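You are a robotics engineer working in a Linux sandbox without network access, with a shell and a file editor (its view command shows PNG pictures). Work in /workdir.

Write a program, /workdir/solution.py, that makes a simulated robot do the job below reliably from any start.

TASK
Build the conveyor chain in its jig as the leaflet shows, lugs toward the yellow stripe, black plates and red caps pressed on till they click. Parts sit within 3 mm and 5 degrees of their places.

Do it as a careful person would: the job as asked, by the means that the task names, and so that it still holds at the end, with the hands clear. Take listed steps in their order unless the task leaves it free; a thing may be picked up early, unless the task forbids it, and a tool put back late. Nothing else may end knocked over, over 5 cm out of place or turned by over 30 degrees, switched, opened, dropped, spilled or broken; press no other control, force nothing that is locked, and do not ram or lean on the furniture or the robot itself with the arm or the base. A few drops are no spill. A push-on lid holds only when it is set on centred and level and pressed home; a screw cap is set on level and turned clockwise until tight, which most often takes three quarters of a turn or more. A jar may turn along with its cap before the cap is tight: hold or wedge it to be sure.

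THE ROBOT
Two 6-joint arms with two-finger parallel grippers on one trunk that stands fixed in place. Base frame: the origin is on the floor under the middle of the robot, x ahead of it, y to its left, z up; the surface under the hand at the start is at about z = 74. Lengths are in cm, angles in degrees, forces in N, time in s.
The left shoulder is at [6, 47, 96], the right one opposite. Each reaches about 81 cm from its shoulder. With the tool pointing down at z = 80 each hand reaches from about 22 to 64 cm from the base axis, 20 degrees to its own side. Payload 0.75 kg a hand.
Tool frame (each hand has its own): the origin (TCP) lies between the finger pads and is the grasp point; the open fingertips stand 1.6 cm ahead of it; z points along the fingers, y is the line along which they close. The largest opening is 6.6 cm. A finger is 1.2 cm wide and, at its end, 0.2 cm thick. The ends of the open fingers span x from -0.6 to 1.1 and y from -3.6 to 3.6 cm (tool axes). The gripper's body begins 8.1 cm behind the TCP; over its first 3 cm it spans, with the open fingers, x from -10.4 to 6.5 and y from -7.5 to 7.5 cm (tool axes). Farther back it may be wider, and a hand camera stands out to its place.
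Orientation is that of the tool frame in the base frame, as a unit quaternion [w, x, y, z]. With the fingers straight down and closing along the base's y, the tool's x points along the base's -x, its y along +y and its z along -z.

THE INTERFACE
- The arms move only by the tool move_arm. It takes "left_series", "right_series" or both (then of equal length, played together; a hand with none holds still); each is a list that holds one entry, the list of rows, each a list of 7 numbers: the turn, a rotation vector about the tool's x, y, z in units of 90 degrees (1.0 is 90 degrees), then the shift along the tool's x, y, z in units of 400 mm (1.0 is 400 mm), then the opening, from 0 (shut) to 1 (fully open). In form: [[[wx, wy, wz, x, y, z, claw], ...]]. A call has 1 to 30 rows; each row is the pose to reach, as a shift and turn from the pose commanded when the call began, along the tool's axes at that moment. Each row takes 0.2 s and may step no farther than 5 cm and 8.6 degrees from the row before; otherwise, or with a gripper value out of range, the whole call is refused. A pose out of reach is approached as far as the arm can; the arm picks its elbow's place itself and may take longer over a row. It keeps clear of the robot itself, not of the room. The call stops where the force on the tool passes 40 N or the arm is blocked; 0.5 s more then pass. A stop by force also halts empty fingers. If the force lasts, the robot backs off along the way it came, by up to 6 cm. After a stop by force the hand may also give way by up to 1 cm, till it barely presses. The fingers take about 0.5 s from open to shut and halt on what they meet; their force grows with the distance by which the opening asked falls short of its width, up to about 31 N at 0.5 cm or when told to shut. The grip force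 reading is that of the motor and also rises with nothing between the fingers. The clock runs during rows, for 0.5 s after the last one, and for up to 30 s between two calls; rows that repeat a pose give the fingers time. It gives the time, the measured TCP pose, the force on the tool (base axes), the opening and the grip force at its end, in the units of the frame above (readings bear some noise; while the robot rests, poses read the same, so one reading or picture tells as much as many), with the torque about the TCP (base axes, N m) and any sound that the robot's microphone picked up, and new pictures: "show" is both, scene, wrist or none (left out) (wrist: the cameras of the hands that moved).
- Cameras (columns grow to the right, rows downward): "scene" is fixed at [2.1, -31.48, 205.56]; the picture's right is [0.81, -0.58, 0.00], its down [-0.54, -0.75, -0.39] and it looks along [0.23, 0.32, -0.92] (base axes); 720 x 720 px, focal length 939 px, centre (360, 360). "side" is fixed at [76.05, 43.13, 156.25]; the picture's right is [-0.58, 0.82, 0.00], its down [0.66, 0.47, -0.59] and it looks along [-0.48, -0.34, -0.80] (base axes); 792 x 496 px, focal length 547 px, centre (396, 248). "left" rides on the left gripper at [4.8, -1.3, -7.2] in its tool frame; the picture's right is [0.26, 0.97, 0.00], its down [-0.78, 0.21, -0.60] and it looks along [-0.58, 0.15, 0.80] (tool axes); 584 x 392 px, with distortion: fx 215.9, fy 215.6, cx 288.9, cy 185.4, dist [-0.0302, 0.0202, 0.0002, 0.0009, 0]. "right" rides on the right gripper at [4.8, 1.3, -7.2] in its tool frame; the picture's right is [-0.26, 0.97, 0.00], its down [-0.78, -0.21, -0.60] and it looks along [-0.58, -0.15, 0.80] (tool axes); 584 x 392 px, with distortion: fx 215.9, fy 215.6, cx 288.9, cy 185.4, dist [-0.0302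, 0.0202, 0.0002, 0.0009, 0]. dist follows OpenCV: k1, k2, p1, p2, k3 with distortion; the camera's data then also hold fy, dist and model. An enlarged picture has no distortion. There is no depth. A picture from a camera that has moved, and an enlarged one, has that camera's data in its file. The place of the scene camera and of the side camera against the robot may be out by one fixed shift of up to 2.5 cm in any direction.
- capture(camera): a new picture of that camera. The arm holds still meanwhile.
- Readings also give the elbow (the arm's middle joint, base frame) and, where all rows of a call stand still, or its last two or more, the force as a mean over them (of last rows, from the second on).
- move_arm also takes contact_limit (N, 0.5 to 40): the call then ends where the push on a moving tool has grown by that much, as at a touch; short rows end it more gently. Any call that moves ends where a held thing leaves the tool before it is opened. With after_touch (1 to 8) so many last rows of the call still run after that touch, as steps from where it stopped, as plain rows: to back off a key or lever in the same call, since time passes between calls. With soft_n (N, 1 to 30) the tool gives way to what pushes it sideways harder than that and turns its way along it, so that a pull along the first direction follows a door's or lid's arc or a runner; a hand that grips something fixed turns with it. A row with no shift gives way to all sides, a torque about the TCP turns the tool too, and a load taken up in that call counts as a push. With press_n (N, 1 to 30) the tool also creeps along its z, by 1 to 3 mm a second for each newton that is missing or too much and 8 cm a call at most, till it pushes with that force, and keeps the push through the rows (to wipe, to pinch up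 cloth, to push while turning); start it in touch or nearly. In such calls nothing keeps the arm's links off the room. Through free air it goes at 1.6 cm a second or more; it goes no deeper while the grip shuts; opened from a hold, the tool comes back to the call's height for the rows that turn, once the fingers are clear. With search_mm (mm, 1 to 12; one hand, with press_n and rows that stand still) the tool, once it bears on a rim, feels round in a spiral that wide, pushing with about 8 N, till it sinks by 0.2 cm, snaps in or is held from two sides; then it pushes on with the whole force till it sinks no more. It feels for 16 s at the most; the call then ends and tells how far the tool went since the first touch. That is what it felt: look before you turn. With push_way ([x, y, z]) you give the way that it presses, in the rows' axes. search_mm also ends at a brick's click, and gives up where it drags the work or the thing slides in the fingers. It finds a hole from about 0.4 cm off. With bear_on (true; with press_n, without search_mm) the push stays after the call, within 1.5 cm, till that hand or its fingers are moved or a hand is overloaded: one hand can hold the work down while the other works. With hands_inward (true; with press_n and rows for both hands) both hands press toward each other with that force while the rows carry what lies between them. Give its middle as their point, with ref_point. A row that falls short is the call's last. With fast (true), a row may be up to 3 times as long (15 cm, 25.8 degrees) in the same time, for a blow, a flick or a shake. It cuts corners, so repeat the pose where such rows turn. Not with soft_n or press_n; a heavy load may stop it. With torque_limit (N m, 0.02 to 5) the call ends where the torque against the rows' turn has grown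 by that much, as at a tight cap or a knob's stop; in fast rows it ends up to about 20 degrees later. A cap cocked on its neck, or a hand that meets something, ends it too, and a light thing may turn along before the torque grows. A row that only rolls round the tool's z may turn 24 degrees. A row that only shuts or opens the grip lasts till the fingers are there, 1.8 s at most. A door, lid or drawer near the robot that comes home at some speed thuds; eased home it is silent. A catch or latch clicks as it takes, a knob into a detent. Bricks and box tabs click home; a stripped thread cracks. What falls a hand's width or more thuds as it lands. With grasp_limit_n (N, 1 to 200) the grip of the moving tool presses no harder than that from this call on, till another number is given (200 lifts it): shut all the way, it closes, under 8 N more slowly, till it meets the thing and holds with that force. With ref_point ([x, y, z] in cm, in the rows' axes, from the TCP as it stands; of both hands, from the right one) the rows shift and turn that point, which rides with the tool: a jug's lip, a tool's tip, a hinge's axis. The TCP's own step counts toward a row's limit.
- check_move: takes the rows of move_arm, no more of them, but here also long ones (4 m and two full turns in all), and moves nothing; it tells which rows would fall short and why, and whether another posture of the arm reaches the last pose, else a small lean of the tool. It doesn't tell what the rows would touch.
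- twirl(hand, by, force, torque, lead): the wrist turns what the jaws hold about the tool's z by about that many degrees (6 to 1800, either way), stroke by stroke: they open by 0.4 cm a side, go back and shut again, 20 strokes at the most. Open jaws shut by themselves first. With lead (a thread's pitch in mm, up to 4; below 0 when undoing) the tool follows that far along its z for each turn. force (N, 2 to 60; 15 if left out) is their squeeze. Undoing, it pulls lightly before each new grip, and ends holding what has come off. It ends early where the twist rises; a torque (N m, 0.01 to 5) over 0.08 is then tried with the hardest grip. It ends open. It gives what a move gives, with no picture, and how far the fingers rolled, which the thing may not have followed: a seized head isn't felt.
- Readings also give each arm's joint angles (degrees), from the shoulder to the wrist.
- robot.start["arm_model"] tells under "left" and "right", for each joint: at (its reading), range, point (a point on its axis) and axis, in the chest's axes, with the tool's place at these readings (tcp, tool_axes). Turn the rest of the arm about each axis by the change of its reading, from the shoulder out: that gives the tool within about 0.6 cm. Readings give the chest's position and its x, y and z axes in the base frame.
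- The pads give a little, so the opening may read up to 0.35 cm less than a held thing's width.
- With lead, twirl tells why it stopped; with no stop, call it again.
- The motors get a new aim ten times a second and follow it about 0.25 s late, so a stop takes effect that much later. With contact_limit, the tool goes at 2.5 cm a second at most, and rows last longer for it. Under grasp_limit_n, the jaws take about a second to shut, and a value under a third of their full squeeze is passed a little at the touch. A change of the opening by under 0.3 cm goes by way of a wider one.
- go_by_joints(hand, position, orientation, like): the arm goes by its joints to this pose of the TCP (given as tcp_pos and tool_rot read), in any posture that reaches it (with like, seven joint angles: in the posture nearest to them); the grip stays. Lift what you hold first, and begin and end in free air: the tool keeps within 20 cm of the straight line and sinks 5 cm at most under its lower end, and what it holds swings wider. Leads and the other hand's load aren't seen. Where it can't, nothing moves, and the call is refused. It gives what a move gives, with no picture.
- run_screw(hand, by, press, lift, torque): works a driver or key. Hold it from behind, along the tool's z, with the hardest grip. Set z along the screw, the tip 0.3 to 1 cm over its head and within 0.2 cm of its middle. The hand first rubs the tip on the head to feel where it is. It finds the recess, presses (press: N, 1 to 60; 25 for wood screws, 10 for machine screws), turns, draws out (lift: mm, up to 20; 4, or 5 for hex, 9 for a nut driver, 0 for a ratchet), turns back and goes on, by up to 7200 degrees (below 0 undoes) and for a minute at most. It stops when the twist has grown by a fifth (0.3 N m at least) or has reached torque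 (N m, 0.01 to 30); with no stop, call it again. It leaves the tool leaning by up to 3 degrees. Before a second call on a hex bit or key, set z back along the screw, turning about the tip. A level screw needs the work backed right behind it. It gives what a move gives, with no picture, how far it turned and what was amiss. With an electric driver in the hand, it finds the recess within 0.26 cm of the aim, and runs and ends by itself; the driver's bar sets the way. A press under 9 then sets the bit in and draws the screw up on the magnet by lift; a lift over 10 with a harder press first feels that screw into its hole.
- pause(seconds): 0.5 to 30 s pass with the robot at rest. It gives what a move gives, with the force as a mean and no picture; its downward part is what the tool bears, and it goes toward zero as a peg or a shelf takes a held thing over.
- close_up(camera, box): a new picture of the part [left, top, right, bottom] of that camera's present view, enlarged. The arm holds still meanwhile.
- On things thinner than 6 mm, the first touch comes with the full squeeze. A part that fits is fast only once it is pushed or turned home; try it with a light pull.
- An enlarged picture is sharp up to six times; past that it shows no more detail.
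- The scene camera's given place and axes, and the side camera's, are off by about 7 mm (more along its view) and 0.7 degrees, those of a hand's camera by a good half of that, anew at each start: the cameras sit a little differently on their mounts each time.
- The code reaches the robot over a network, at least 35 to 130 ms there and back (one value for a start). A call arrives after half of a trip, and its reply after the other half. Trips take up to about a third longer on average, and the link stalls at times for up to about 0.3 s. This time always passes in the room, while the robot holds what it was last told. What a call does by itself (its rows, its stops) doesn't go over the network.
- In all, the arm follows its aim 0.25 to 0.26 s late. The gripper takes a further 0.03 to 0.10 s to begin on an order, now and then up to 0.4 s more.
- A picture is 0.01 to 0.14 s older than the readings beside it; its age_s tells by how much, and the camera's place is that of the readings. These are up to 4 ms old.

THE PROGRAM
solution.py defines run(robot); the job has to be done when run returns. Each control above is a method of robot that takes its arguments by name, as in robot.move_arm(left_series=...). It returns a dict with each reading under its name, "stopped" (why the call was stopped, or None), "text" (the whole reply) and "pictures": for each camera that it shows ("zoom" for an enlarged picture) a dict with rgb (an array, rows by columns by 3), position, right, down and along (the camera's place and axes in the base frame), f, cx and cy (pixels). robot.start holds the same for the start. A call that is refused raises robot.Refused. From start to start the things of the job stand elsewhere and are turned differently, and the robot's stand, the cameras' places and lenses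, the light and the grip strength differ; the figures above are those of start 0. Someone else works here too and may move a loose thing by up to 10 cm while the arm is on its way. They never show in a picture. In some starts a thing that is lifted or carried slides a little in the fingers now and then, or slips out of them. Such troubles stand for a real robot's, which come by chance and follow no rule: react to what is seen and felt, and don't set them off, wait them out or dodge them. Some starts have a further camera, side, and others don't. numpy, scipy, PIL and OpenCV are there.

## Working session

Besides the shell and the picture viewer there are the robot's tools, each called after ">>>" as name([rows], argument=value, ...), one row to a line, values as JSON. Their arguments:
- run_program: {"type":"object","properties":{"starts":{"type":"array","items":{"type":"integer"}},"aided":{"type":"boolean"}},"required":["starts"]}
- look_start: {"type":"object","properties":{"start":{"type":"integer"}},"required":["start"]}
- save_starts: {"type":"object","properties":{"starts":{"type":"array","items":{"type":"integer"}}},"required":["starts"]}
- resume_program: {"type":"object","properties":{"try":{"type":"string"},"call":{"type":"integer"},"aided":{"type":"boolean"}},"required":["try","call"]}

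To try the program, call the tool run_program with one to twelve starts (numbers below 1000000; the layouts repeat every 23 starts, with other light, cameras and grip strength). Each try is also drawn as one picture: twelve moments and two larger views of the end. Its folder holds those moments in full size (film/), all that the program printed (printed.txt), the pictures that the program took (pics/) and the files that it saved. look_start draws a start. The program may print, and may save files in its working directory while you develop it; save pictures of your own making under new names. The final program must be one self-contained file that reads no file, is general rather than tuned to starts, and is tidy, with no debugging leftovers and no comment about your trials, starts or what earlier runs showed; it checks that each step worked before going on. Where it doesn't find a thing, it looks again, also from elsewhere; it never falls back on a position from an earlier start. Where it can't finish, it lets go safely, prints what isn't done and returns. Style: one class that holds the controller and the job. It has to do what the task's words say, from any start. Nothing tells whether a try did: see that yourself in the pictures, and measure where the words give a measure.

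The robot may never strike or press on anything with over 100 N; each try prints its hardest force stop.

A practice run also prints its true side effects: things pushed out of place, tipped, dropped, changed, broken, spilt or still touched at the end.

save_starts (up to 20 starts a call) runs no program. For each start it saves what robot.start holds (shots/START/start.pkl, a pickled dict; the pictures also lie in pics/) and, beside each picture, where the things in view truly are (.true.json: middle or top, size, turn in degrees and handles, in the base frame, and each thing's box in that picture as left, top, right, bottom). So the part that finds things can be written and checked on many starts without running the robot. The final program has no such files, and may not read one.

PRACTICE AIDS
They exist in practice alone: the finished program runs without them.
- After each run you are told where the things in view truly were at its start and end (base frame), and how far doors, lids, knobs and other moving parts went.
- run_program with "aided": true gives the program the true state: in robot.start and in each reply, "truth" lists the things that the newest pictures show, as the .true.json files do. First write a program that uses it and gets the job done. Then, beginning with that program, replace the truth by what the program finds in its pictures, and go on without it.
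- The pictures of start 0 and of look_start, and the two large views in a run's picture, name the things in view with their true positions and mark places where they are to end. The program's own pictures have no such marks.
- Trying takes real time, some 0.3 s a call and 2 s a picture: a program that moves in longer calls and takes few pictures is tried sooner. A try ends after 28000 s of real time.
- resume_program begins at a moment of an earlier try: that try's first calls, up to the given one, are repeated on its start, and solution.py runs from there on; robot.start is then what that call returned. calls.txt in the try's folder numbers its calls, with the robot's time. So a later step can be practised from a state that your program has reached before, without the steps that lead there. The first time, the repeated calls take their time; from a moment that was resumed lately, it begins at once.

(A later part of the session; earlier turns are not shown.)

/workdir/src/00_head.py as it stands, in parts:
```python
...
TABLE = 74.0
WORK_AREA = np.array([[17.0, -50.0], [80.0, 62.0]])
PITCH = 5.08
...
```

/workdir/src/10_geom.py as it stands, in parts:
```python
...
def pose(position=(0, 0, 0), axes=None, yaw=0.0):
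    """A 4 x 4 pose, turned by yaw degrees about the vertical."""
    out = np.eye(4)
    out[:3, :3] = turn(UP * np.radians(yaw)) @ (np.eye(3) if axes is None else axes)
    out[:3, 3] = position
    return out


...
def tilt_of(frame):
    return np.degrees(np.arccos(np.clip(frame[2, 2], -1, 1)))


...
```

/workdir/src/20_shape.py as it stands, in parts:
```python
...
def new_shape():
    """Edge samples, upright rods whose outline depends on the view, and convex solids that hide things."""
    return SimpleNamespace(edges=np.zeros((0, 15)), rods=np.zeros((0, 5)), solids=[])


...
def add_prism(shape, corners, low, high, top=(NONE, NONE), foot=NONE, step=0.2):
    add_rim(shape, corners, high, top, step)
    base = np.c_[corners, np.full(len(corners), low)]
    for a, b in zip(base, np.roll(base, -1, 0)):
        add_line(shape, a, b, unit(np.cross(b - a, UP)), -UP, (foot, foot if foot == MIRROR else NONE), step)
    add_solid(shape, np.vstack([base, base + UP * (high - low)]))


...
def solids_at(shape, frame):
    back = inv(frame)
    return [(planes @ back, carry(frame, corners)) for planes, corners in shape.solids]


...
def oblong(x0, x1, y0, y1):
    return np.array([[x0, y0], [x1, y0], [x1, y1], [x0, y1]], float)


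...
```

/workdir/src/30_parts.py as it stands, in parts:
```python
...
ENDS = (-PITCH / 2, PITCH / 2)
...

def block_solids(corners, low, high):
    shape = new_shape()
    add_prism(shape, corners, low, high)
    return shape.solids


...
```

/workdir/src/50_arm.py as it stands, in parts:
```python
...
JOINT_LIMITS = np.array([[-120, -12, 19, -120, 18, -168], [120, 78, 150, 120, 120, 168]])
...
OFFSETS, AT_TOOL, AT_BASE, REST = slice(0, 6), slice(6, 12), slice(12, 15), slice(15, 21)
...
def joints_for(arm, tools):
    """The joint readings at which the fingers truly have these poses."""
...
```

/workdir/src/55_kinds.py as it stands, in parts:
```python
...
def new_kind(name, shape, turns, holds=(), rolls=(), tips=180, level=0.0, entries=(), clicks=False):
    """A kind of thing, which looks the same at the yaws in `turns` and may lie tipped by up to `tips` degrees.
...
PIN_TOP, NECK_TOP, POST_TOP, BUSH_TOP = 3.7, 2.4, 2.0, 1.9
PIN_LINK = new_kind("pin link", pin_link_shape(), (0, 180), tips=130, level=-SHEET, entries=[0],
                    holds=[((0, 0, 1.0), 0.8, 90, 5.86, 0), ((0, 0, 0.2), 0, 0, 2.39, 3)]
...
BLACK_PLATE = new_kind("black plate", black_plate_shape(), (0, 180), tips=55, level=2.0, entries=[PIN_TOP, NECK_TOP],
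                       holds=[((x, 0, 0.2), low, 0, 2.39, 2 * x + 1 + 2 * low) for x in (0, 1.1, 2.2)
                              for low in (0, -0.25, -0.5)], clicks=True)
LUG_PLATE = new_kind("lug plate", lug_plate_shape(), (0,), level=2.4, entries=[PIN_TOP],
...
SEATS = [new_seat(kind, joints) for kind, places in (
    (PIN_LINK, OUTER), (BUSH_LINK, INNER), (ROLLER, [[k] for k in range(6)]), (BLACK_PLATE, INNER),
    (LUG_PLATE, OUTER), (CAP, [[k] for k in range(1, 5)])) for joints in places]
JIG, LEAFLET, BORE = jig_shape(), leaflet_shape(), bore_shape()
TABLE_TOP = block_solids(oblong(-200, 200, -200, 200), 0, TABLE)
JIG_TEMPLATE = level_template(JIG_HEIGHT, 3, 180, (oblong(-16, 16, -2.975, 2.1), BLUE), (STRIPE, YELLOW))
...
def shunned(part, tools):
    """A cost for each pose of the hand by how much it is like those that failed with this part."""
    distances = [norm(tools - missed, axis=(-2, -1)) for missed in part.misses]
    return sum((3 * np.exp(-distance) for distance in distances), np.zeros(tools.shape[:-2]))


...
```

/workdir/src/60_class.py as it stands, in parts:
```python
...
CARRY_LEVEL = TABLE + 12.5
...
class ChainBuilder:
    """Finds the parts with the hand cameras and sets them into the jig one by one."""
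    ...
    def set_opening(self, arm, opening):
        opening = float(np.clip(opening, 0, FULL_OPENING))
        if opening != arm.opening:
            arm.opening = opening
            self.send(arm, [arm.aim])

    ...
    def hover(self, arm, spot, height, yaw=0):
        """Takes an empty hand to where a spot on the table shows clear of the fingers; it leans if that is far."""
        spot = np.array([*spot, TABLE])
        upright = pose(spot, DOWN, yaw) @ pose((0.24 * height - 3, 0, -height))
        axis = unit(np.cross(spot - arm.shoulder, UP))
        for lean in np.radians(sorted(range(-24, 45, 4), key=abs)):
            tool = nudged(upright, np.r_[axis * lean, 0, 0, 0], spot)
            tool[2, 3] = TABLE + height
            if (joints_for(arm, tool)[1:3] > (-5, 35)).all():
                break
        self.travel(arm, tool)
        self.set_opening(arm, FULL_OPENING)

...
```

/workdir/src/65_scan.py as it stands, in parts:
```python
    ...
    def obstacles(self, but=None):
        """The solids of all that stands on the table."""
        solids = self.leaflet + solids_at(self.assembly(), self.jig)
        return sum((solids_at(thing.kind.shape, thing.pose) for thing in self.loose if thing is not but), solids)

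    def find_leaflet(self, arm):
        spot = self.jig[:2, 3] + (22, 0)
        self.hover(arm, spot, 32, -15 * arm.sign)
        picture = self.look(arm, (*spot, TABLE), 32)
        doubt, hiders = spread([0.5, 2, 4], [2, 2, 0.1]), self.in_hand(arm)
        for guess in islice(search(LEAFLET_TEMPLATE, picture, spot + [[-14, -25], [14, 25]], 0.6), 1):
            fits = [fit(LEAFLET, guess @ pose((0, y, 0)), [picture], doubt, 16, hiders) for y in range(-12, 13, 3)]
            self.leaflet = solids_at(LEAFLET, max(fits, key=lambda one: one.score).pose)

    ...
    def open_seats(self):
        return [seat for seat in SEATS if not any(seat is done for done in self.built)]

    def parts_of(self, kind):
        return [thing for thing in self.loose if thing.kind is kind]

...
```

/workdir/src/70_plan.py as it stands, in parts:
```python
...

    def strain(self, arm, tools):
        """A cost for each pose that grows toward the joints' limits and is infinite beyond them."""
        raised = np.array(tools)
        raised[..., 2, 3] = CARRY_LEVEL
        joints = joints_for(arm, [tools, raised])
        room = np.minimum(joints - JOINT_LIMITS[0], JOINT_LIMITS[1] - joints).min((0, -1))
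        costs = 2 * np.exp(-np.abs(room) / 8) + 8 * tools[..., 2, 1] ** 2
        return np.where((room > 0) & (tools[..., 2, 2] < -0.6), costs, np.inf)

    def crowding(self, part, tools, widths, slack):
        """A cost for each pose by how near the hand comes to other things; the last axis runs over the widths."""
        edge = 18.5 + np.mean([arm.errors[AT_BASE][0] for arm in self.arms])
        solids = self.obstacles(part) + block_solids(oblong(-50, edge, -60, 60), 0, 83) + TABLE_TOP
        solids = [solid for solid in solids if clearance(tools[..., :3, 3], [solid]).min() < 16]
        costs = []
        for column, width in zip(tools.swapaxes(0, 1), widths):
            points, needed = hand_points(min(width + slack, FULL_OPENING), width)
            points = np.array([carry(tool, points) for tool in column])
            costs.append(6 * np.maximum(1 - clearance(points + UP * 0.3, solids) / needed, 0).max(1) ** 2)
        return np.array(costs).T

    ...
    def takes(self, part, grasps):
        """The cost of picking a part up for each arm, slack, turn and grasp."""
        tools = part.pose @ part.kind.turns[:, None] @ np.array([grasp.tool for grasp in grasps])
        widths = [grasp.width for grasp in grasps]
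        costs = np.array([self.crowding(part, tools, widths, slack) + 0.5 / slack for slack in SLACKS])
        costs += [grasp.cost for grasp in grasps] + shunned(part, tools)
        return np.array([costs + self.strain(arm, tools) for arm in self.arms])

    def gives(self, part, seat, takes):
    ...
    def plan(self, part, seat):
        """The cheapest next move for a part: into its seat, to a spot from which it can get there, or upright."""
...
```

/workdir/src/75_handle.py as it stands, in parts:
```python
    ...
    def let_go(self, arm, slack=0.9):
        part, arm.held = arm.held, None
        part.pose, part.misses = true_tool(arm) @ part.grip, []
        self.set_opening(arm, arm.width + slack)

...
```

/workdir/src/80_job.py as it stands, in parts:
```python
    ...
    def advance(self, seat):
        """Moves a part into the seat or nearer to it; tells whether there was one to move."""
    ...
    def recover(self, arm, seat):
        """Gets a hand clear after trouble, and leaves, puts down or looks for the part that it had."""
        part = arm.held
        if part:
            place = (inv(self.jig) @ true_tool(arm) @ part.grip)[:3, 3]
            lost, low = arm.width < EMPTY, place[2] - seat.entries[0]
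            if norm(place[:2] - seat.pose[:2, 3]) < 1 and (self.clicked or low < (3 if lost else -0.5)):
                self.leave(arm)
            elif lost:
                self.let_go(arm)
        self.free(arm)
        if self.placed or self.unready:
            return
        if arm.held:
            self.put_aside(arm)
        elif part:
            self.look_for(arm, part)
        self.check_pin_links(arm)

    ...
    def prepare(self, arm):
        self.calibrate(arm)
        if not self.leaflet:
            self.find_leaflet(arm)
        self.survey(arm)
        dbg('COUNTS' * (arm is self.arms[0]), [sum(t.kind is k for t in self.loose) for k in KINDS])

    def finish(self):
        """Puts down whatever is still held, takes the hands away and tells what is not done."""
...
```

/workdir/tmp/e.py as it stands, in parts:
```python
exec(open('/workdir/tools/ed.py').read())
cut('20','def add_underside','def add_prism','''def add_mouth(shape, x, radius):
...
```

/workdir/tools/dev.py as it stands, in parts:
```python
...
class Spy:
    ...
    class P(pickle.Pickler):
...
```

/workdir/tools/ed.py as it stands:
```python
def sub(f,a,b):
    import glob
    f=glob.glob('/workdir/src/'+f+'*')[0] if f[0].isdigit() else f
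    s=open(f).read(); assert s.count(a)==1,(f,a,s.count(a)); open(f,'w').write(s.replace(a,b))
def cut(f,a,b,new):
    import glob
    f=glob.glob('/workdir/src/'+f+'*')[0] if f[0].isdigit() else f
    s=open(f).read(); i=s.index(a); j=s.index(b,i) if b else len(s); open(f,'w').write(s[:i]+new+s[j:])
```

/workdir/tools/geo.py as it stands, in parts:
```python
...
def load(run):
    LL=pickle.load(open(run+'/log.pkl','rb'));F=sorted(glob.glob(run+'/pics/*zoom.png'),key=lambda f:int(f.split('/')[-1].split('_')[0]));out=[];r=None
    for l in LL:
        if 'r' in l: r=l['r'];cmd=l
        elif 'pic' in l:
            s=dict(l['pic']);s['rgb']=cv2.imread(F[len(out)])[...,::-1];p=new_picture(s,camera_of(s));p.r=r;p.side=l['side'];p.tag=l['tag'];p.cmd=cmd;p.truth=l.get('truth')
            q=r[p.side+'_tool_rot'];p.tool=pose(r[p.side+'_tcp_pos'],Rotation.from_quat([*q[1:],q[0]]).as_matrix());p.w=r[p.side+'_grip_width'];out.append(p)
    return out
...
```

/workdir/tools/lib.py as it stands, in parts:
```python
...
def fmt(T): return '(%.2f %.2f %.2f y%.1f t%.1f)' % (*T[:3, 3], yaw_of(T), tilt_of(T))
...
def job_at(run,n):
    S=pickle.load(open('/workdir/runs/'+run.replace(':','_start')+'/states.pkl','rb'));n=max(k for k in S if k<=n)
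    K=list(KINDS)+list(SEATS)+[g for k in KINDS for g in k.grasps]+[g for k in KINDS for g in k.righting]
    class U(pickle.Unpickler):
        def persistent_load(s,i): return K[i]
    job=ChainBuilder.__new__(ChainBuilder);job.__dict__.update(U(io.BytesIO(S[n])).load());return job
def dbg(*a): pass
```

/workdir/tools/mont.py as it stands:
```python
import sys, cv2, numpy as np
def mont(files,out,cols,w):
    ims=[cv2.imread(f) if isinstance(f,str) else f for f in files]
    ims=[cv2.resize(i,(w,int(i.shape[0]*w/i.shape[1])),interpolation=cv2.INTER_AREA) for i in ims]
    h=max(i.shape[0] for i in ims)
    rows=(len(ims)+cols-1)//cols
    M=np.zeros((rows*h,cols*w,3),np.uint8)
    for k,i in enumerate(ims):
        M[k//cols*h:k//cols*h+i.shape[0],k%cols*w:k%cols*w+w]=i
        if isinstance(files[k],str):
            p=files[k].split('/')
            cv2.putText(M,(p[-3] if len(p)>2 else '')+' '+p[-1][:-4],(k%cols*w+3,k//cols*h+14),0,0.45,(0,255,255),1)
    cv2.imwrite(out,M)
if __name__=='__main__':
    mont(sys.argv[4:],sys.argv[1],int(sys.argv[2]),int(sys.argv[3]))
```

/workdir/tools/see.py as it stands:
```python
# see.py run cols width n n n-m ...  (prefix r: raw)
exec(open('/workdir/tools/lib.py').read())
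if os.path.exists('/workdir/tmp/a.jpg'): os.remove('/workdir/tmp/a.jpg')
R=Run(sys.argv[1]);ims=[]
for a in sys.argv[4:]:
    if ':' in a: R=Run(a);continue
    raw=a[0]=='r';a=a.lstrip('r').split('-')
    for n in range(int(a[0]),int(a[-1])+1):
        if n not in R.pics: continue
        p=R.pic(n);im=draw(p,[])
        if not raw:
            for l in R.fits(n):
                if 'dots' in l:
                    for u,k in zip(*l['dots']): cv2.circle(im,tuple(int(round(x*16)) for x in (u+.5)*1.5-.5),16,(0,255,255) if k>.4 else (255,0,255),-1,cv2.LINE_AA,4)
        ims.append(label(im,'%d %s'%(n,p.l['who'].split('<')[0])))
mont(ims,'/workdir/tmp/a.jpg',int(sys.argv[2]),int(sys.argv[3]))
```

```bash
cd /workdir && W=170 ./lg 027:53 552 565 'miss|fit'; W=170 ./lg 027:53 566 645 | grep -E 'PLAN|ENTRY|PUSH|SEAT|REPLY'; W=170 ./lg 027:53 756 763 'fit'; python3 tools/see.py 027:53 4 380 554 558 644 r646 | head -3
```

```text
[552] SEATED roller [5] 0.79 128 
[552] PLAN black plate [0, 1] left cost 0.6 (39.38 35.76 74.55 y71.1 t0.0) tool (39.38 35.76 75.65 y-108.9 t0.0) w 2.39 1.6 True (40.98 18.83 78.00 y-89.9 t0.0)
[553] r swing<park<travel 12 (32.01 -39.58 98.35 y-0.5 t1.2) lag [-0.5 -0.9 0.7 -0.8 0.3 -0.3] F [4.5, 0.8, 1.0] w 6.6
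[554] l swing<travel<approach 16 (39.28 35.71 83.11 y-108.4 t0.7) lag [ 0.2 1.2 0.2 -0.4 -0.4 0.8] F [0.8, -0.1, 1.7] w 6.6
[556] l land<settle<pick 8 (39.37 35.94 77.53 y-108.5 t4.4) lag [ 0.4 0.9 0.2 -1. -0.3 1.2] F [0.8, -0.6, 2.0] w 6.6
[558] l set_opening<pick<advance 1 (39.31 35.89 77.47 y-108.6 t4.2) lag [ 0.5 0.8 0.2 -0.6 -0.3 0.8] F [0.4, -0.1, 1.4] w 4.0
[559] l land<settle<pick 7 (39.41 36.03 77.08 y-108.7 t4.7) lag [ 0.3 0.9 0.2 -0.8 -0.2 1. ] F [0.7, -1.1, 2.2] w 4.0
[560] l land<pick<advance 9 (39.56 36.09 75.75 y-108.8 t4.4) lag [-0. 1.4 0.3 -0.2 -0.8 -0. ] F [-2.7, 0.1, 18.7] w 4.07
[561] REPLY stopped in row 1 (left hand): the force on the tool passed its limit at 46 N (the readings are from after the stop); the commanded pose is now the measured on
[561] l set_opening<pick<advance 1 (38.95 36.29 75.72 y-108.7 t3.9) lag [-0. 1.8 -0.5 -0.2 -1.2 0.2] F [-1.5, -0.1, -0.2] w 2.32
[561] TROUBLE the left arm stopped: stopped in row 1 (left hand): the force on the tool passed its limit at 46 N (the readings are from after the stop); the commanded pos
[562] l free<recover<step 3 (38.60 36.39 77.51 y-109.1 t3.4) lag [ 0. -1.1 0. -0.3 -0.1 0.1] F [1.3, -1.2, -5.2] w 2.32
[563] l free<recover<step 3 (38.37 36.40 79.93 y-109.1 t3.3) lag [ 0.1 -1. -0.5 -0.3 0.1 0.2] F [0.3, -0.3, -4.4] w 2.32
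[563] PLAN black plate [0, 1] left cost 1.2 (57.37 41.36 74.42 y-22.6 t4.8) tool (57.33 41.41 75.83 y-22.4 t3.8) w 2.39 1.6 True (40.98 18.83 78.00 y-89.9 t0.0)
[564] l swing<travel<approach 15 (57.20 41.29 82.57 y-22.5 t3.7) lag [ 0.1 -0. 0.4 -0.1 -0.4 0.1] F [2.2, 0.2, 1.4] w 2.31
[565] l set_opening<approach<advance 1 (57.18 41.27 82.46 y-22.5 t3.7) lag [ 0.1 -0.1 0.3 -0.1 -0.2 0.1] F [-1.0, -0.3, 1.5] w 6.6
[588] ENTRY black plate [0, 1] 3.7 0 h=3.26 <0.1 -0.5 0.2 | 0.07 -0.04 1.24> 
[593] ENTRY black plate [0, 1] 2.4 0 h=3.14 <0.7 5.9 0.3 | 0.30 0.17 0.88> 
[599] REPLY None {'heard': 'snap'}
[600] ENTRY black plate [0, 1] 2.4 1 h=2.74 <-0.2 5.4 -0.5 | 0.03 0.06 0.50> click
[602] PUSH 5 h=2.73 click
[607] SEATED black plate [0, 1] 0.44 121 click
[607] PLAN black plate [2, 3] left cost 1.2 (49.74 34.85 74.45 y40.5 t2.8) tool (49.61 34.68 75.85 y-139.8 t9.9) w 2.39 1.6 True (41.00 8.67 78.00 y-89.9 t0.0)
[632] ENTRY black plate [2, 3] 3.7 0 h=2.85 <0.3 0.8 -0.3 | -0.22 -0.17 0.81> 
[634] REPLY None {'heard': 'snap'}
[635] ENTRY black plate [2, 3] 2.4 0 h=2.04 <-0.4 0.2 -0.2 | 0.02 0.01 0.03> click
[637] PUSH 5 h=2.08 click
[642] SEATED black plate [2, 3] 0.91 119 click
[642] PLAN black plate [4, 5] left cost 2.3 (39.55 36.01 74.27 y71.1 t4.5) tool (39.56 36.28 75.71 y70.3 t12.8) w 2.39 1.6 True (41.02 -1.49 78.00 y-89.9 t0.0)
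[757] l swing<travel<hover 3 (17.97 60.87 89.03 y-2.9 t4.6) lag [ 3.8 -0.1 -0.7 1.5 -1.1 0.2] F [4.9, -26.2, 6.3] w 6.6
[758] try 0.41 0.07 124 123 (17.36 55.47 72.18 y-86.5 t48.4)
[758] try 0.45 0.09 100 100 (17.32 55.76 72.48 y93.8 t131.3)
[758] try 0.41 0.07 124 123 (17.37 55.47 72.21 y-86.4 t48.5)
[758] try 0.40 0.09 100 100 (17.41 55.02 73.38 y93.4 t142.6)
[759] l swing<travel<hover 4 (20.46 50.81 88.83 y-0.4 t15.5) lag [-0.4 0.4 -0.1 0.5 0.7 -0.5] F [1.5, 0.9, 0.4] w 6.6
[761] REPLY stopped in row 3 (left hand): the force on the tool passed its limit at 40 N (the readings are from after the stop); the commanded pose is now the measured on
[761] l swing<travel<hover 3 (18.13 60.37 89.01 y-1.1 t8.3) lag [ 1.8 0.5 -0.9 0.9 -0.9 0.5] F [1.1, -1.6, 0.9] w 6.6
[761] TROUBLE the left arm stopped: stopped in row 3 (left hand): the force on the tool passed its limit at 40 N (the readings are from after the stop); the commanded pos
[762] l free<recover<step 3 (17.88 60.08 91.13 y-1.1 t8.9) lag [ 0.1 -0.2 -0.8 -0.2 0.3 0.4] F [-0.3, 0.8, -4.0] w 6.6
[763] l free<recover<step 3 (17.96 60.16 93.63 y-1.5 t8.9) lag [ 0. -0.3 -0.6 -0.2 0.2 0.2] F [-0.2, -0.6, -3.6] w 6.6
```

View /workdir/tmp/a.jpg

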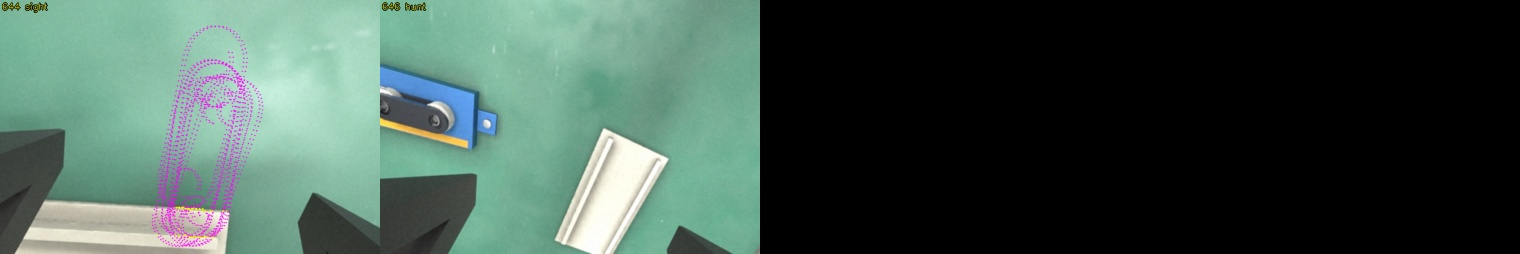

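View /workdir/runs/027_start53/film.png

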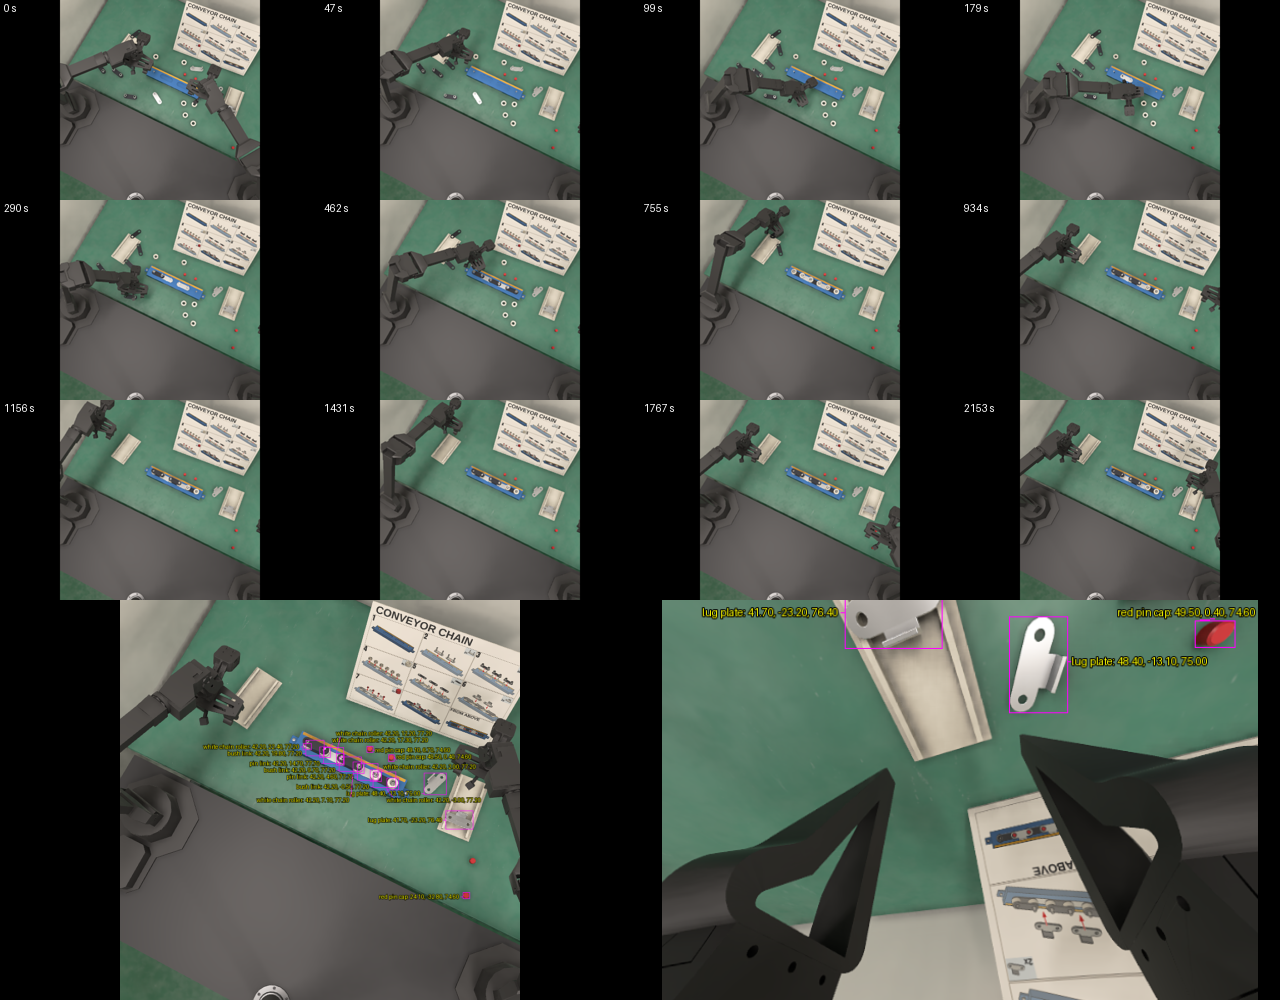

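```bash
cd /workdir && python3 tools/see.py 027:53 4 380 r750-760 r602 r607 | head -3; python3 - <<'E'
exec(open('tools/lib.py').read())
A=[]
for d in sorted(glob.glob('runs/02[67]_*')):
    L=[l for l in pickle.load(open(d+'/log.pkl','rb')) if l['what']=='move']
    for a,b in zip(L,L[1:]):
        if a['who'].startswith('land<pick') and b['who'].startswith('set_opening'): A.append((a['F'][2],b['F'][2],norm(b['F']),d[5:]+':%d'%a['n']))
A.sort(key=lambda a:-a[2]);print(len(A),['%.0f %.0f %.0f %s'%a for a in A[:12]]);print(np.histogram([a[0] for a in A],[-9,5,10,15,20,25,40])[0])
E
```

```text
407 ['20 20 20 026_start48:534', '12 12 13 026_start47:255', '0 2 12 026_start42:636', '14 11 11 026_start38:636', '4 11 11 026_start41:521', '3 8 11 026_start48:640', '2 11 11 027_start53:247', '2 10 11 027_start54:199', '2 4 11 026_start35:738', '3 10 10 026_start40:175', '2 10 10 026_start34:737', '12 10 10 026_start40:608']
[377  16  12   2   0   0]
```

View /workdir/tmp/a.jpg

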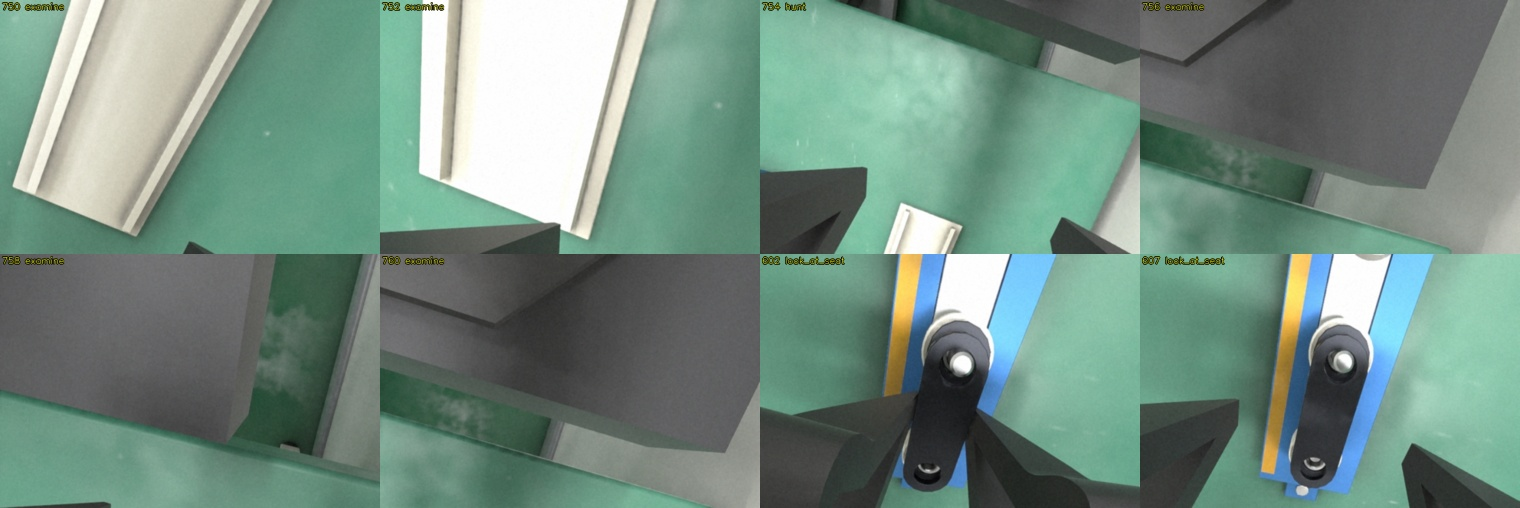

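```bash
cd /workdir; python3 - <<'E'
exec(open('tools/lib.py').read())
A=[]
for d in sorted(glob.glob('runs/0[12]*_*')):
    try: L=[l for l in pickle.load(open(d+'/log.pkl','rb')) if l.get('what')=='move']
    except Exception: continue
    A+=[np.r_[l['q'],l['c']-l['q']] for l in L if 'c' in l]
A=np.array(A);print(len(A),A[:,:6].min(0),A[:,:6].max(0))
for lo in range(60,90,4):
    s=(A[:,1]>lo)&(A[:,1]<=lo+4)
    if s.any(): print(lo,s.sum(),np.percentile(A[s,7],[0,5,50,95]))
for lo in range(0,24,4):
    s=(A[:,4]>lo)&(A[:,4]<=lo+4)
    if s.any(): print('pitch',lo,s.sum(),np.abs(A[s,6:]).max(0))
E
```

```text
26024 [ -75.59  -14.45    0.   -122.28   20.62 -163.55] [ 76.84  80.36 137.91  89.16 119.42 169.52]
60 2686 [-3.44 -1.79  0.06  0.87]
64 1695 [-3.09 -1.94  0.    0.96]
68 1492 [-3.05 -1.98 -0.13  1.12]
72 800 [-3.22 -2.14 -0.26  0.52]
76 162 [-5.09 -2.34 -0.29  1.39]
80 2 [-2.91 -2.8  -1.8  -0.81]
pitch 20 42 [0.38 1.87 1.35 3.57 1.18 2.82]
```

```bash
cd /workdir && python3 - <<'E'
exec(open('/workdir/tools/ed.py').read())
sub('00','WORK_AREA = np.array([[17.0, -50.0], [80.0, 62.0]])','WORK_AREA = np.array([[20.0, -50.0], [78.0, 54.0]])')
sub('60','''        spot = np.array([*spot, TABLE])
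''','''        spot = np.array([*np.clip(spot, *WORK_AREA), TABLE])
''')
cut('70','    def strain(','    def crowding(','''    def strain(self, arm, tools, stretch=0.0):
        """A cost for each pose that grows toward the joints' limits and is infinite `stretch` degrees beyond them."""
        raised = np.array(tools)
        raised[..., 2, 3] = CARRY_LEVEL
        joints = joints_for(arm, [tools, raised])
        room = np.minimum(joints - JOINT_LIMITS[0], JOINT_LIMITS[1] - joints).min((0, -1))
        costs = np.where(room > 0, 2 * np.exp(-room / 8), 2 - 5 * room) + 8 * tools[..., 2, 1] ** 2
        return np.where((room > -stretch) & (tools[..., 2, 2] < -0.6), costs, np.inf)

''')
sub('70','costs + self.strain(arm, tools) for arm','costs + self.strain(arm, tools, 2.5) for arm')
sub('70','''        costs += [grasp.cost for grasp in grasps] + shunned(part, tools)
''','''        costs += [grasp.cost for grasp in grasps] + shunned(part, tools)
        costs[0] += [np.inf if grasp.flush and grasp.width == WEB else 0 for grasp in grasps]
''')
sub('70','''        edge = 18.5 + np.mean([arm.errors[AT_BASE][0] for arm in self.arms])
        solids = self.obstacles(part) + block_solids(oblong(-50, edge, -60, 60), 0, 83) + TABLE_TOP
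''','''        solids = self.obstacles(part) + self.surroundings() + TABLE_TOP
''')
sub('65','''    def find_leaflet(''','''    def surroundings(self):
        """The solids of the robot's own base and of what may stand beside the table."""
        base = pose(np.mean([arm.errors[AT_BASE] for arm in self.arms], axis=0))
        return solids_at(SURROUNDINGS, base)

    def find_leaflet(''')
sub('30','''def block_solids(corners, low, high):
    shape = new_shape()
    add_prism(shape, corners, low, high)
    return shape.solids
''','''def blocks_shape(*blocks):
    """Blocks that stand on the floor, each (x0, x1, y0, y1, height)."""
    shape = new_shape()
    for *sides, height in blocks:
        add_prism(shape, oblong(*sides), 0, height)
    return shape
''')
sub('55','TABLE_TOP = block_solids(oblong(-200, 200, -200, 200), 0, TABLE)','''TABLE_TOP = blocks_shape((-200, 200, -200, 200, TABLE)).solids
SURROUNDINGS = blocks_shape((-50, 18.5, -60, 60, 83), (-50, 100, 68, 90, 150), (-50, 100, -90, -68, 150))''')
sub('55','''                              for low in (0, -0.25, -0.5)], clicks=True)''','''                              for low in (0, -0.25, -0.5)] + [((ENDS[1] + 0.82, 0, 0.2), 0, 90, WEB, 18)], clicks=True)''')
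sub('55','''PIN_LINK = new_kind(''','''WEB = 0.8  # The width of a black plate's end, gripped with one finger in the hole.
PIN_LINK = new_kind(''')
sub('80','''            elif lost:
                self.let_go(arm)
''','''            elif lost:
                self.let_go(arm)
        elif arm.opening == 0:
            self.set_opening(arm, arm.width + 1)
''')
E
cat > tmp/web.py <<'E'
def work(self):
    for arm in self.unready[:]: self.prepare(arm)
    self.unready = []
    seat = SEATS[11]; G = BLACK_PLATE.grasps
    for lean in (0, 16, 24, 32, 8, 32):
        for k, g in enumerate(G):
            g.cost = 0 if g.width == WEB and abs(k % 13 * 8 - 48) == lean else 60
        try:
            dbg('NOTE lean', lean)
            keep = self.loose; P = self.parts_of(BLACK_PLATE); me = P[STATE.setdefault('k', 0) % len(P)]; STATE['k'] += 1
            self.parts_of = lambda kind, me=me: [me] if kind is BLACK_PLATE and any(t is me for t in self.loose) else ChainBuilder.parts_of(self, kind)
            ADV(self, seat)
        except RuntimeError as e:
            dbg('TROUBLE', e); del self.parts_of
            for arm in self.arms:
                if not arm.parked:
                    with suppress(RuntimeError): self.recover(arm, seat)
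        else: del self.parts_of
    self.finish()
ChainBuilder.work = work
_save = lambda job: None
ADV = ChainBuilder.advance
E
./mk tmp/web.py; python3 - <<'E'
exec(open('/workdir/tools/lib.py').read())
job=job_at('027:49',9999); seat=job.open_seats()[0]
p=job.plan(job.parts_of(seat.kind)[0],seat);print(p.cost,fmt(p.goal))
E
```

```text
23.032563088016246 (34.00 -18.67 74.00 y30.0 t0.0)
```

>>> run_program(starts=[70,62], aided=true)

```text
start 70: the program ran to its end; ended at 459 s after 296 calls; force stops 0; side effects: none; picture: runs/028_start70/film.png
truly, at the start (base frame, cm): pin link middle [54.2, 48.1, 76.1], turned 52.0 degrees; lug plate middle [56.7, -36.7, 75.0], turned -166.0 degrees; pin link middle [53.7, -7.2, 76.1], turned -32.0 degrees; lug plate middle [38.7, -13.7, 75.0], turned 146.0 degrees; bush link middle [44.4, 47.1, 75.2], turned -72.0 degrees; bush link middle [35.9, 25.3, 75.2], turned -114.0 degrees; bush link middle [36.4, 40.8, 75.2], turned -76.0 degrees; white chain roller middle [58.4, 0.6, 74.8], turned 180.0 degrees; white chain roller middle [45.6, 26.4, 74.8], turned -147.0 degrees; white chain roller middle [28.1, 15.2, 74.8], turned 102.0 degrees; white chain roller middle [37.7, -1.6, 74.8], turned 29.0 degrees; white chain roller middle [56.9, 18.4, 74.8], turned 141.0 degrees; white chain roller middle [56.3, 12.2, 74.8], turned -169.0 degrees; red pin cap middle [51.9, -15.6, 74.6], turned 143.0 degrees; red pin cap middle [47.4, -33.6, 74.6], turned -42.0 degrees; red pin cap middle [35.0, 11.2, 74.6], turned 5.0 degrees
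truly, at the end (base frame, cm): pin link middle [54.2, 48.1, 76.1], turned 52.0 degrees; lug plate middle [56.7, -36.7, 75.0], turned -166.0 degrees; pin link middle [53.7, -7.2, 76.1], turned -32.0 degrees; lug plate middle [38.7, -13.7, 75.0], turned 146.0 degrees; bush link middle [44.4, 47.1, 75.2], turned -72.0 degrees; bush link middle [35.9, 25.3, 75.2], turned -114.0 degrees; bush link middle [36.4, 40.8, 75.2], turned -76.0 degrees; white chain roller middle [58.4, 0.6, 74.8], turned 180.0 degrees; white chain roller middle [45.6, 26.4, 74.8], turned -147.0 degrees; white chain roller middle [28.1, 15.2, 74.8], turned 102.0 degrees; white chain roller middle [37.7, -1.6, 74.8], turned 29.0 degrees; white chain roller middle [56.9, 18.4, 74.8], turned 141.0 degrees; white chain roller middle [56.3, 12.2, 74.8], turned -169.0 degrees; red pin cap middle [51.9, -15.6, 74.6], turned 143.0 degrees; red pin cap middle [47.4, -33.6, 74.6], turned -42.0 degrees; red pin cap middle [35.0, 11.2, 74.6], turned 5.0 degrees
Not done. Still to be fitted: 2 x pin link, 3 x bush link, 6 x roller, 3 x black plate, 2 x lug plate, 4 x cap
built 0 calls 296 sim 459 real 514 cpu 145

start 62: the program ran to its end; ended at 450 s after 293 calls; force stops 0; side effects: none; picture: runs/028_start62/film.png
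truly, at the start (base frame, cm): pin link middle [27.7, 5.6, 76.1], turned -32.0 degrees; lug plate middle [43.6, -18.5, 75.4], turned -5.0 degrees; pin link middle [50.8, 20.6, 76.1], turned 84.0 degrees; lug plate middle [54.8, -16.0, 76.4], turned -83.0 degrees; bush link middle [32.3, 52.1, 75.2], turned -82.0 degrees; bush link middle [24.9, 24.1, 75.2], turned -117.0 degrees; bush link middle [30.8, 36.4, 75.2], turned -88.0 degrees; white chain roller middle [34.7, 15.4, 74.8], turned 141.0 degrees; white chain roller middle [35.9, -17.6, 74.8], turned -29.0 degrees; white chain roller middle [48.6, 4.6, 74.8], turned -91.0 degrees; white chain roller middle [31.9, 27.4, 74.8], turned 140.0 degrees; white chain roller middle [43.9, -31.1, 74.8], turned 71.0 degrees; white chain roller middle [33.9, -32.7, 74.8], turned 0.0 degrees; red pin cap middle [30.9, -7.3, 74.6], turned 140.0 degrees; red pin cap middle [30.7, -1.3, 74.6], turned -96.0 degrees; red pin cap middle [48.6, 13.4, 74.6], turned -10.0 degrees
truly, at the end (base frame, cm): pin link middle [27.7, 5.6, 76.1], turned -32.0 degrees; lug plate middle [43.6, -18.5, 75.4], turned -5.0 degrees; pin link middle [50.8, 20.6, 76.1], turned 84.0 degrees; lug plate middle [54.8, -16.0, 76.4], turned -83.0 degrees; bush link middle [32.3, 52.1, 75.2], turned -82.0 degrees; bush link middle [24.9, 24.1, 75.2], turned -117.0 degrees; bush link middle [30.8, 36.4, 75.2], turned -88.0 degrees; white chain roller middle [34.7, 15.4, 74.8], turned 141.0 degrees; white chain roller middle [35.9, -17.6, 74.8], turned -29.0 degrees; white chain roller middle [48.6, 4.6, 74.8], turned -91.0 degrees; white chain roller middle [31.9, 27.4, 74.8], turned 140.0 degrees; white chain roller middle [43.9, -31.1, 74.8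], turned 71.0 degrees; white chain roller middle [33.9, -32.7, 74.8], turned 0.0 degrees; red pin cap middle [30.9, -7.3, 74.6], turned 140.0 degrees; red pin cap middle [30.7, -1.3, 74.6], turned -96.0 degrees; red pin cap middle [48.6, 13.4, 74.6], turned -10.0 degrees
Not done. Still to be fitted: 2 x pin link, 3 x bush link, 6 x roller, 3 x black plate, 2 x lug plate, 4 x cap
built 0 calls 293 sim 450 real 497 cpu 137
```

```bash
cd /workdir && for s in 70 62; do W=140 ./lg 028:$s 0 999 | grep -E 'NOTE|PLAN|TROUB|land<pick|look_at_held<pick|move<pick' | sed -E 's/black plate//; s/lag \[[^]]*\]//; s/watch_held<look_at_held<//; s/<advance//' | uniq -w 9; done
```

```text
[87] NOTE lean 0
[87] PLAN  [0, 1] left cost 71.4 (55.05 29.49 73.95 y-19.9 t6.8) tool (58.20 28.15 75.44 y69.9 t6.8) w 0.8 0.7 False (32.00 4.33 
[94] l land<pick 9 (58.73 28.36 76.04 y71.2 t6.7)  F [-2.5, 0.8, 13.5] w 1.52
[96] TROUBLE the fingers missed the 
[98] NOTE lean 16
[98] PLAN  [0, 1] left cost 74.6 (65.78 37.33 74.00 y-5.9 t0.0) tool (66.52 37.25 75.43 y-5.9 t16.0) w 2.39 0.7 True (46.65 14.49
[107] l land<pick 9 (66.79 37.34 76.26 y-6.2 t16.4)  F [1.6, -0.8, 6.7] w 3.1
[109] l move<pick 3 (66.73 37.50 78.65 y-5.9 t16.4)  F [2.4, 0.0, -3.4] w 2.31
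[110] fit  pick s=0.87 n=103 (66.02 37.61 76.92 y-7.3 t0.7) <-1.1 -0.0 -1.6 | 0.20 0.01 0.05>
[137] NOTE lean 24
[137] PLAN  [0, 1] left cost 60.5 (52.37 35.11 75.28 y-81.2 t2.6) tool (52.21 35.80 76.92 y-82.0 t26.0) w 2.39 1.6 True (46.65 14
[145] l land<pick 9 (52.53 35.88 76.90 y-79.7 t23.9)  F [1.0, -0.4, 2.2] w 4.0
[147] l move<pick 3 (52.36 35.88 79.36 y-79.2 t24.0)  F [0.5, -0.6, -3.9] w 2.31
[148] fit  pick s=0.78 n=100 (52.36 35.31 78.02 y-79.5 t0.6) <0.3 -0.0 0.0 | 0.02 -0.14 0.07>
[174] NOTE lean 32
[174] PLAN  [0, 1] left cost 66.9 (55.29 29.51 74.27 y-18.4 t7.0) tool (56.05 29.10 75.63 y-20.0 t13.4) w 2.39 0.7 True (46.65 14
[182] l land<pick 9 (55.39 29.18 75.89 y-23.3 t14.2)  F [-3.0, -0.1, 13.5] w 3.08
[184] l move<pick 3 (55.35 29.18 78.47 y-23.3 t14.2)  F [1.3, -0.3, -4.5] w 2.31
[185] fit  pick s=0.85 n=103 (54.75 29.58 76.80 y-22.3 t4.8) <-1.6 1.2 -0.9 | 0.10 -0.03 0.01>
[211] NOTE lean 8
[211] PLAN  [0, 1] left cost 69.2 (45.98 15.65 77.63 y-90.2 t20.0) tool (45.80 18.25 80.34 y177.2 t21.4) w 0.8 0.7 False (32.00 4
[220] PLAN  [0, 1] left cost 68.9 (45.95 15.38 77.79 y-93.7 t8.4) tool (45.86 11.82 78.96 y177.1 t9.9) w 0.8 0.7 False (32.00 4.3
[229] PLAN  [0, 1] left cost 60.4 (45.80 15.87 77.78 y-90.6 t11.2) tool (45.84 16.18 79.54 y89.8 t12.9) w 2.39 1.6 True (46.65 14
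[237] NOTE found (45.51 16.07 77.43 y86.5 t35.3)
[237] PLAN  [0, 1] left cost 63.1 (45.51 16.07 77.43 y86.5 t35.3) tool (44.52 15.70 78.80 y-84.1 t38.3) w 2.39 1.6 True (46.65 14
[246] l land<pick 9 (44.60 15.78 78.65 y-81.7 t37.8)  F [1.7, -1.4, 1.2] w 4.0
[248] l move<pick 3 (44.51 15.80 81.23 y-81.8 t37.8)  F [0.4, -0.5, -4.1] w 2.31
[249] fit  pick s=0.77 n=102 (45.18 16.28 79.96 y-92.1 t28.9) <-1.9 3.9 -1.5 | -0.00 -0.12 -0.04>
[277] NOTE lean 32
[277] PLAN  [0, 1] left cost 60.4 (46.11 15.03 77.61 y86.7 t10.0) tool (46.13 16.41 79.29 y-94.4 t14.4) w 2.39 1.6 True (46.65 14
[281] PLAN  [0, 1] left cost 66.9 (46.61 14.55 76.52 y90.8 t28.4) tool (46.63 11.39 78.70 y-178.8 t7.1) w 0.8 0.7 False (32.00 4.
[290] l land<pick 9 (46.65 11.43 78.85 y-178.9 t5.5)  F [-2.6, 1.1, 8.5] w 1.5
[292] TROUBLE the fingers missed the 
[98] NOTE lean 0
[98] PLAN  [0, 1] left cost 67.3 (48.04 33.86 74.35 y24.1 t8.1) tool (45.07 32.28 75.93 y-65.9 t8.1) w 0.8 0.7 False (27.33 15.67
[107] l land<pick 9 (45.55 32.26 76.10 y-64.8 t9.8)  F [-3.2, 1.0, 20.2] w 1.44
[109] TROUBLE the fingers missed the 
[111] NOTE lean 16
[111] PLAN  [0, 1] left cost 60.5 (45.23 37.90 74.95 y-74.2 t9.0) tool (44.90 38.56 76.28 y-71.8 t17.8) w 2.39 1.6 True (42.16 19
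[121] l land<pick 9 (44.83 38.99 76.76 y-70.4 t24.3)  F [-1.3, 0.0, 1.0] w 3.96
[123] l move<pick 2 (44.85 39.03 79.48 y-69.9 t24.4)  F [1.7, 0.0, -4.4] w 2.32
[124] fit  pick s=0.76 n=103 (45.24 38.50 78.25 y108.1 t4.7) <0.9 0.5 0.3 | -0.02 0.11 0.03>
[151] NOTE lean 24
[151] PLAN  [0, 1] left cost 60.5 (44.40 45.36 74.45 y-46.8 t3.4) tool (44.46 45.27 76.11 y-46.7 t4.8) w 2.39 1.6 True (42.16 19.
[160] l land<pick 9 (44.42 45.68 75.88 y-46.6 t4.9)  F [0.5, -0.2, 11.9] w 4.04
[162] l move<pick 3 (44.44 45.73 78.54 y-46.9 t4.8)  F [0.6, 0.3, -4.2] w 2.32
[163] fit  pick s=0.82 n=102 (44.45 45.88 77.08 y-45.6 t4.2) <-2.3 2.5 1.0 | -0.07 0.04 0.05>
[192] NOTE lean 32
[192] PLAN  [0, 1] left cost 71.2 (48.33 34.05 74.21 y24.6 t9.8) tool (45.71 31.58 75.56 y116.2 t41.6) w 0.8 0.7 False (27.33 15.
[195] PLAN  [0, 1] left cost 72.0 (49.17 33.68 73.80 y20.7 t0.0) tool (52.00 35.70 75.42 y-69.3 t32.0) w 0.8 0.7 False (27.33 15.
[198] PLAN  [0, 1] left cost 66.9 (49.53 33.21 74.15 y11.1 t0.0) tool (49.73 33.25 75.81 y11.1 t8.0) w 2.39 0.7 True (42.16 19.83
[206] l land<pick 9 (49.75 33.23 76.09 y12.3 t8.2)  F [-0.3, -0.3, 16.6] w 3.12
[208] TROUBLE the fingers missed the 
[210] NOTE lean 8
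[210] PLAN  [0, 1] left cost 74.4 (42.03 19.77 77.60 y95.0 t5.1) tool (42.19 16.54 79.50 y5.3 t6.5) w 0.8 0.7 False (27.33 15.67 
[221] PLAN  [0, 1] left cost 60.4 (41.74 20.23 77.83 y87.5 t2.9) tool (41.77 21.26 79.23 y87.5 t2.9) w 2.39 1.6 True (42.16 19.83
[223] PLAN  [0, 1] left cost 60.4 (41.77 19.94 76.75 y82.3 t5.7) tool (41.72 19.90 78.42 y82.5 t3.0) w 2.39 1.6 True (42.16 19.83
[230] l land<pick 9 (41.66 19.84 77.71 y81.4 t6.5)  F [1.0, -1.7, 6.8] w 4.0
[232] l move<pick 3 (41.71 19.77 80.18 y81.2 t6.6)  F [0.3, 1.1, -3.3] w 2.36
[233] fit  pick s=0.66 n=104 (41.82 19.90 79.01 y79.9 t1.9) <0.3 -0.3 -1.3 | 0.04 0.03 0.08>
[254] NOTE lean 32
[254] PLAN  [0, 1] left cost 60.4 (42.04 20.03 77.92 y91.1 t1.3) tool (42.04 21.15 79.25 y-88.9 t1.3) w 2.39 1.6 True (42.16 19.8
[258] PLAN  [0, 1] left cost 60.4 (41.87 20.11 76.81 y89.0 t5.0) tool (41.95 21.11 78.24 y89.0 t5.0) w 2.39 1.6 True (42.16 19.83
[266] l land<pick 9 (41.86 21.24 78.02 y88.4 t4.1)  F [0.5, -0.2, 2.4] w 4.0
[268] l move<pick 3 (41.77 21.25 80.69 y88.3 t4.5)  F [0.7, -1.1, -3.8] w 2.32
[269] fit  pick s=0.76 n=101 (41.74 20.05 79.13 y87.6 t1.0) <3.3 2.0 -0.5 | -0.02 0.01 -0.09>
```

```bash
cd /workdir && cat > tmp/web.py <<'E'
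def work(self):
    for arm in self.unready[:]: self.prepare(arm)
    self.unready = []
    seat = SEATS[11]
    for lean in (0, 16, 24, 32, 8, 32, 24, 16, 40):
        self.takes = lambda part, G: ChainBuilder.takes(self, part, G) + [0 if g.width == WEB and abs(k % 13 * 8 - 48) == lean else 99 for k, g in enumerate(G)] + 50 * (tilt_of(part.pose) > 1 or part.pose[2, 3] > 74.3)
        try:
            dbg('NOTE lean', lean)
            self.advance(seat)
        except RuntimeError as e:
            dbg('TROUBLE', e)
            for arm in self.arms:
                if not arm.parked:
                    with suppress(RuntimeError): self.recover(arm, seat)
    self.finish()
ChainBuilder.work = work
_save = lambda job: None
E
./mk tmp/web.py
```

```text
(no output)
```

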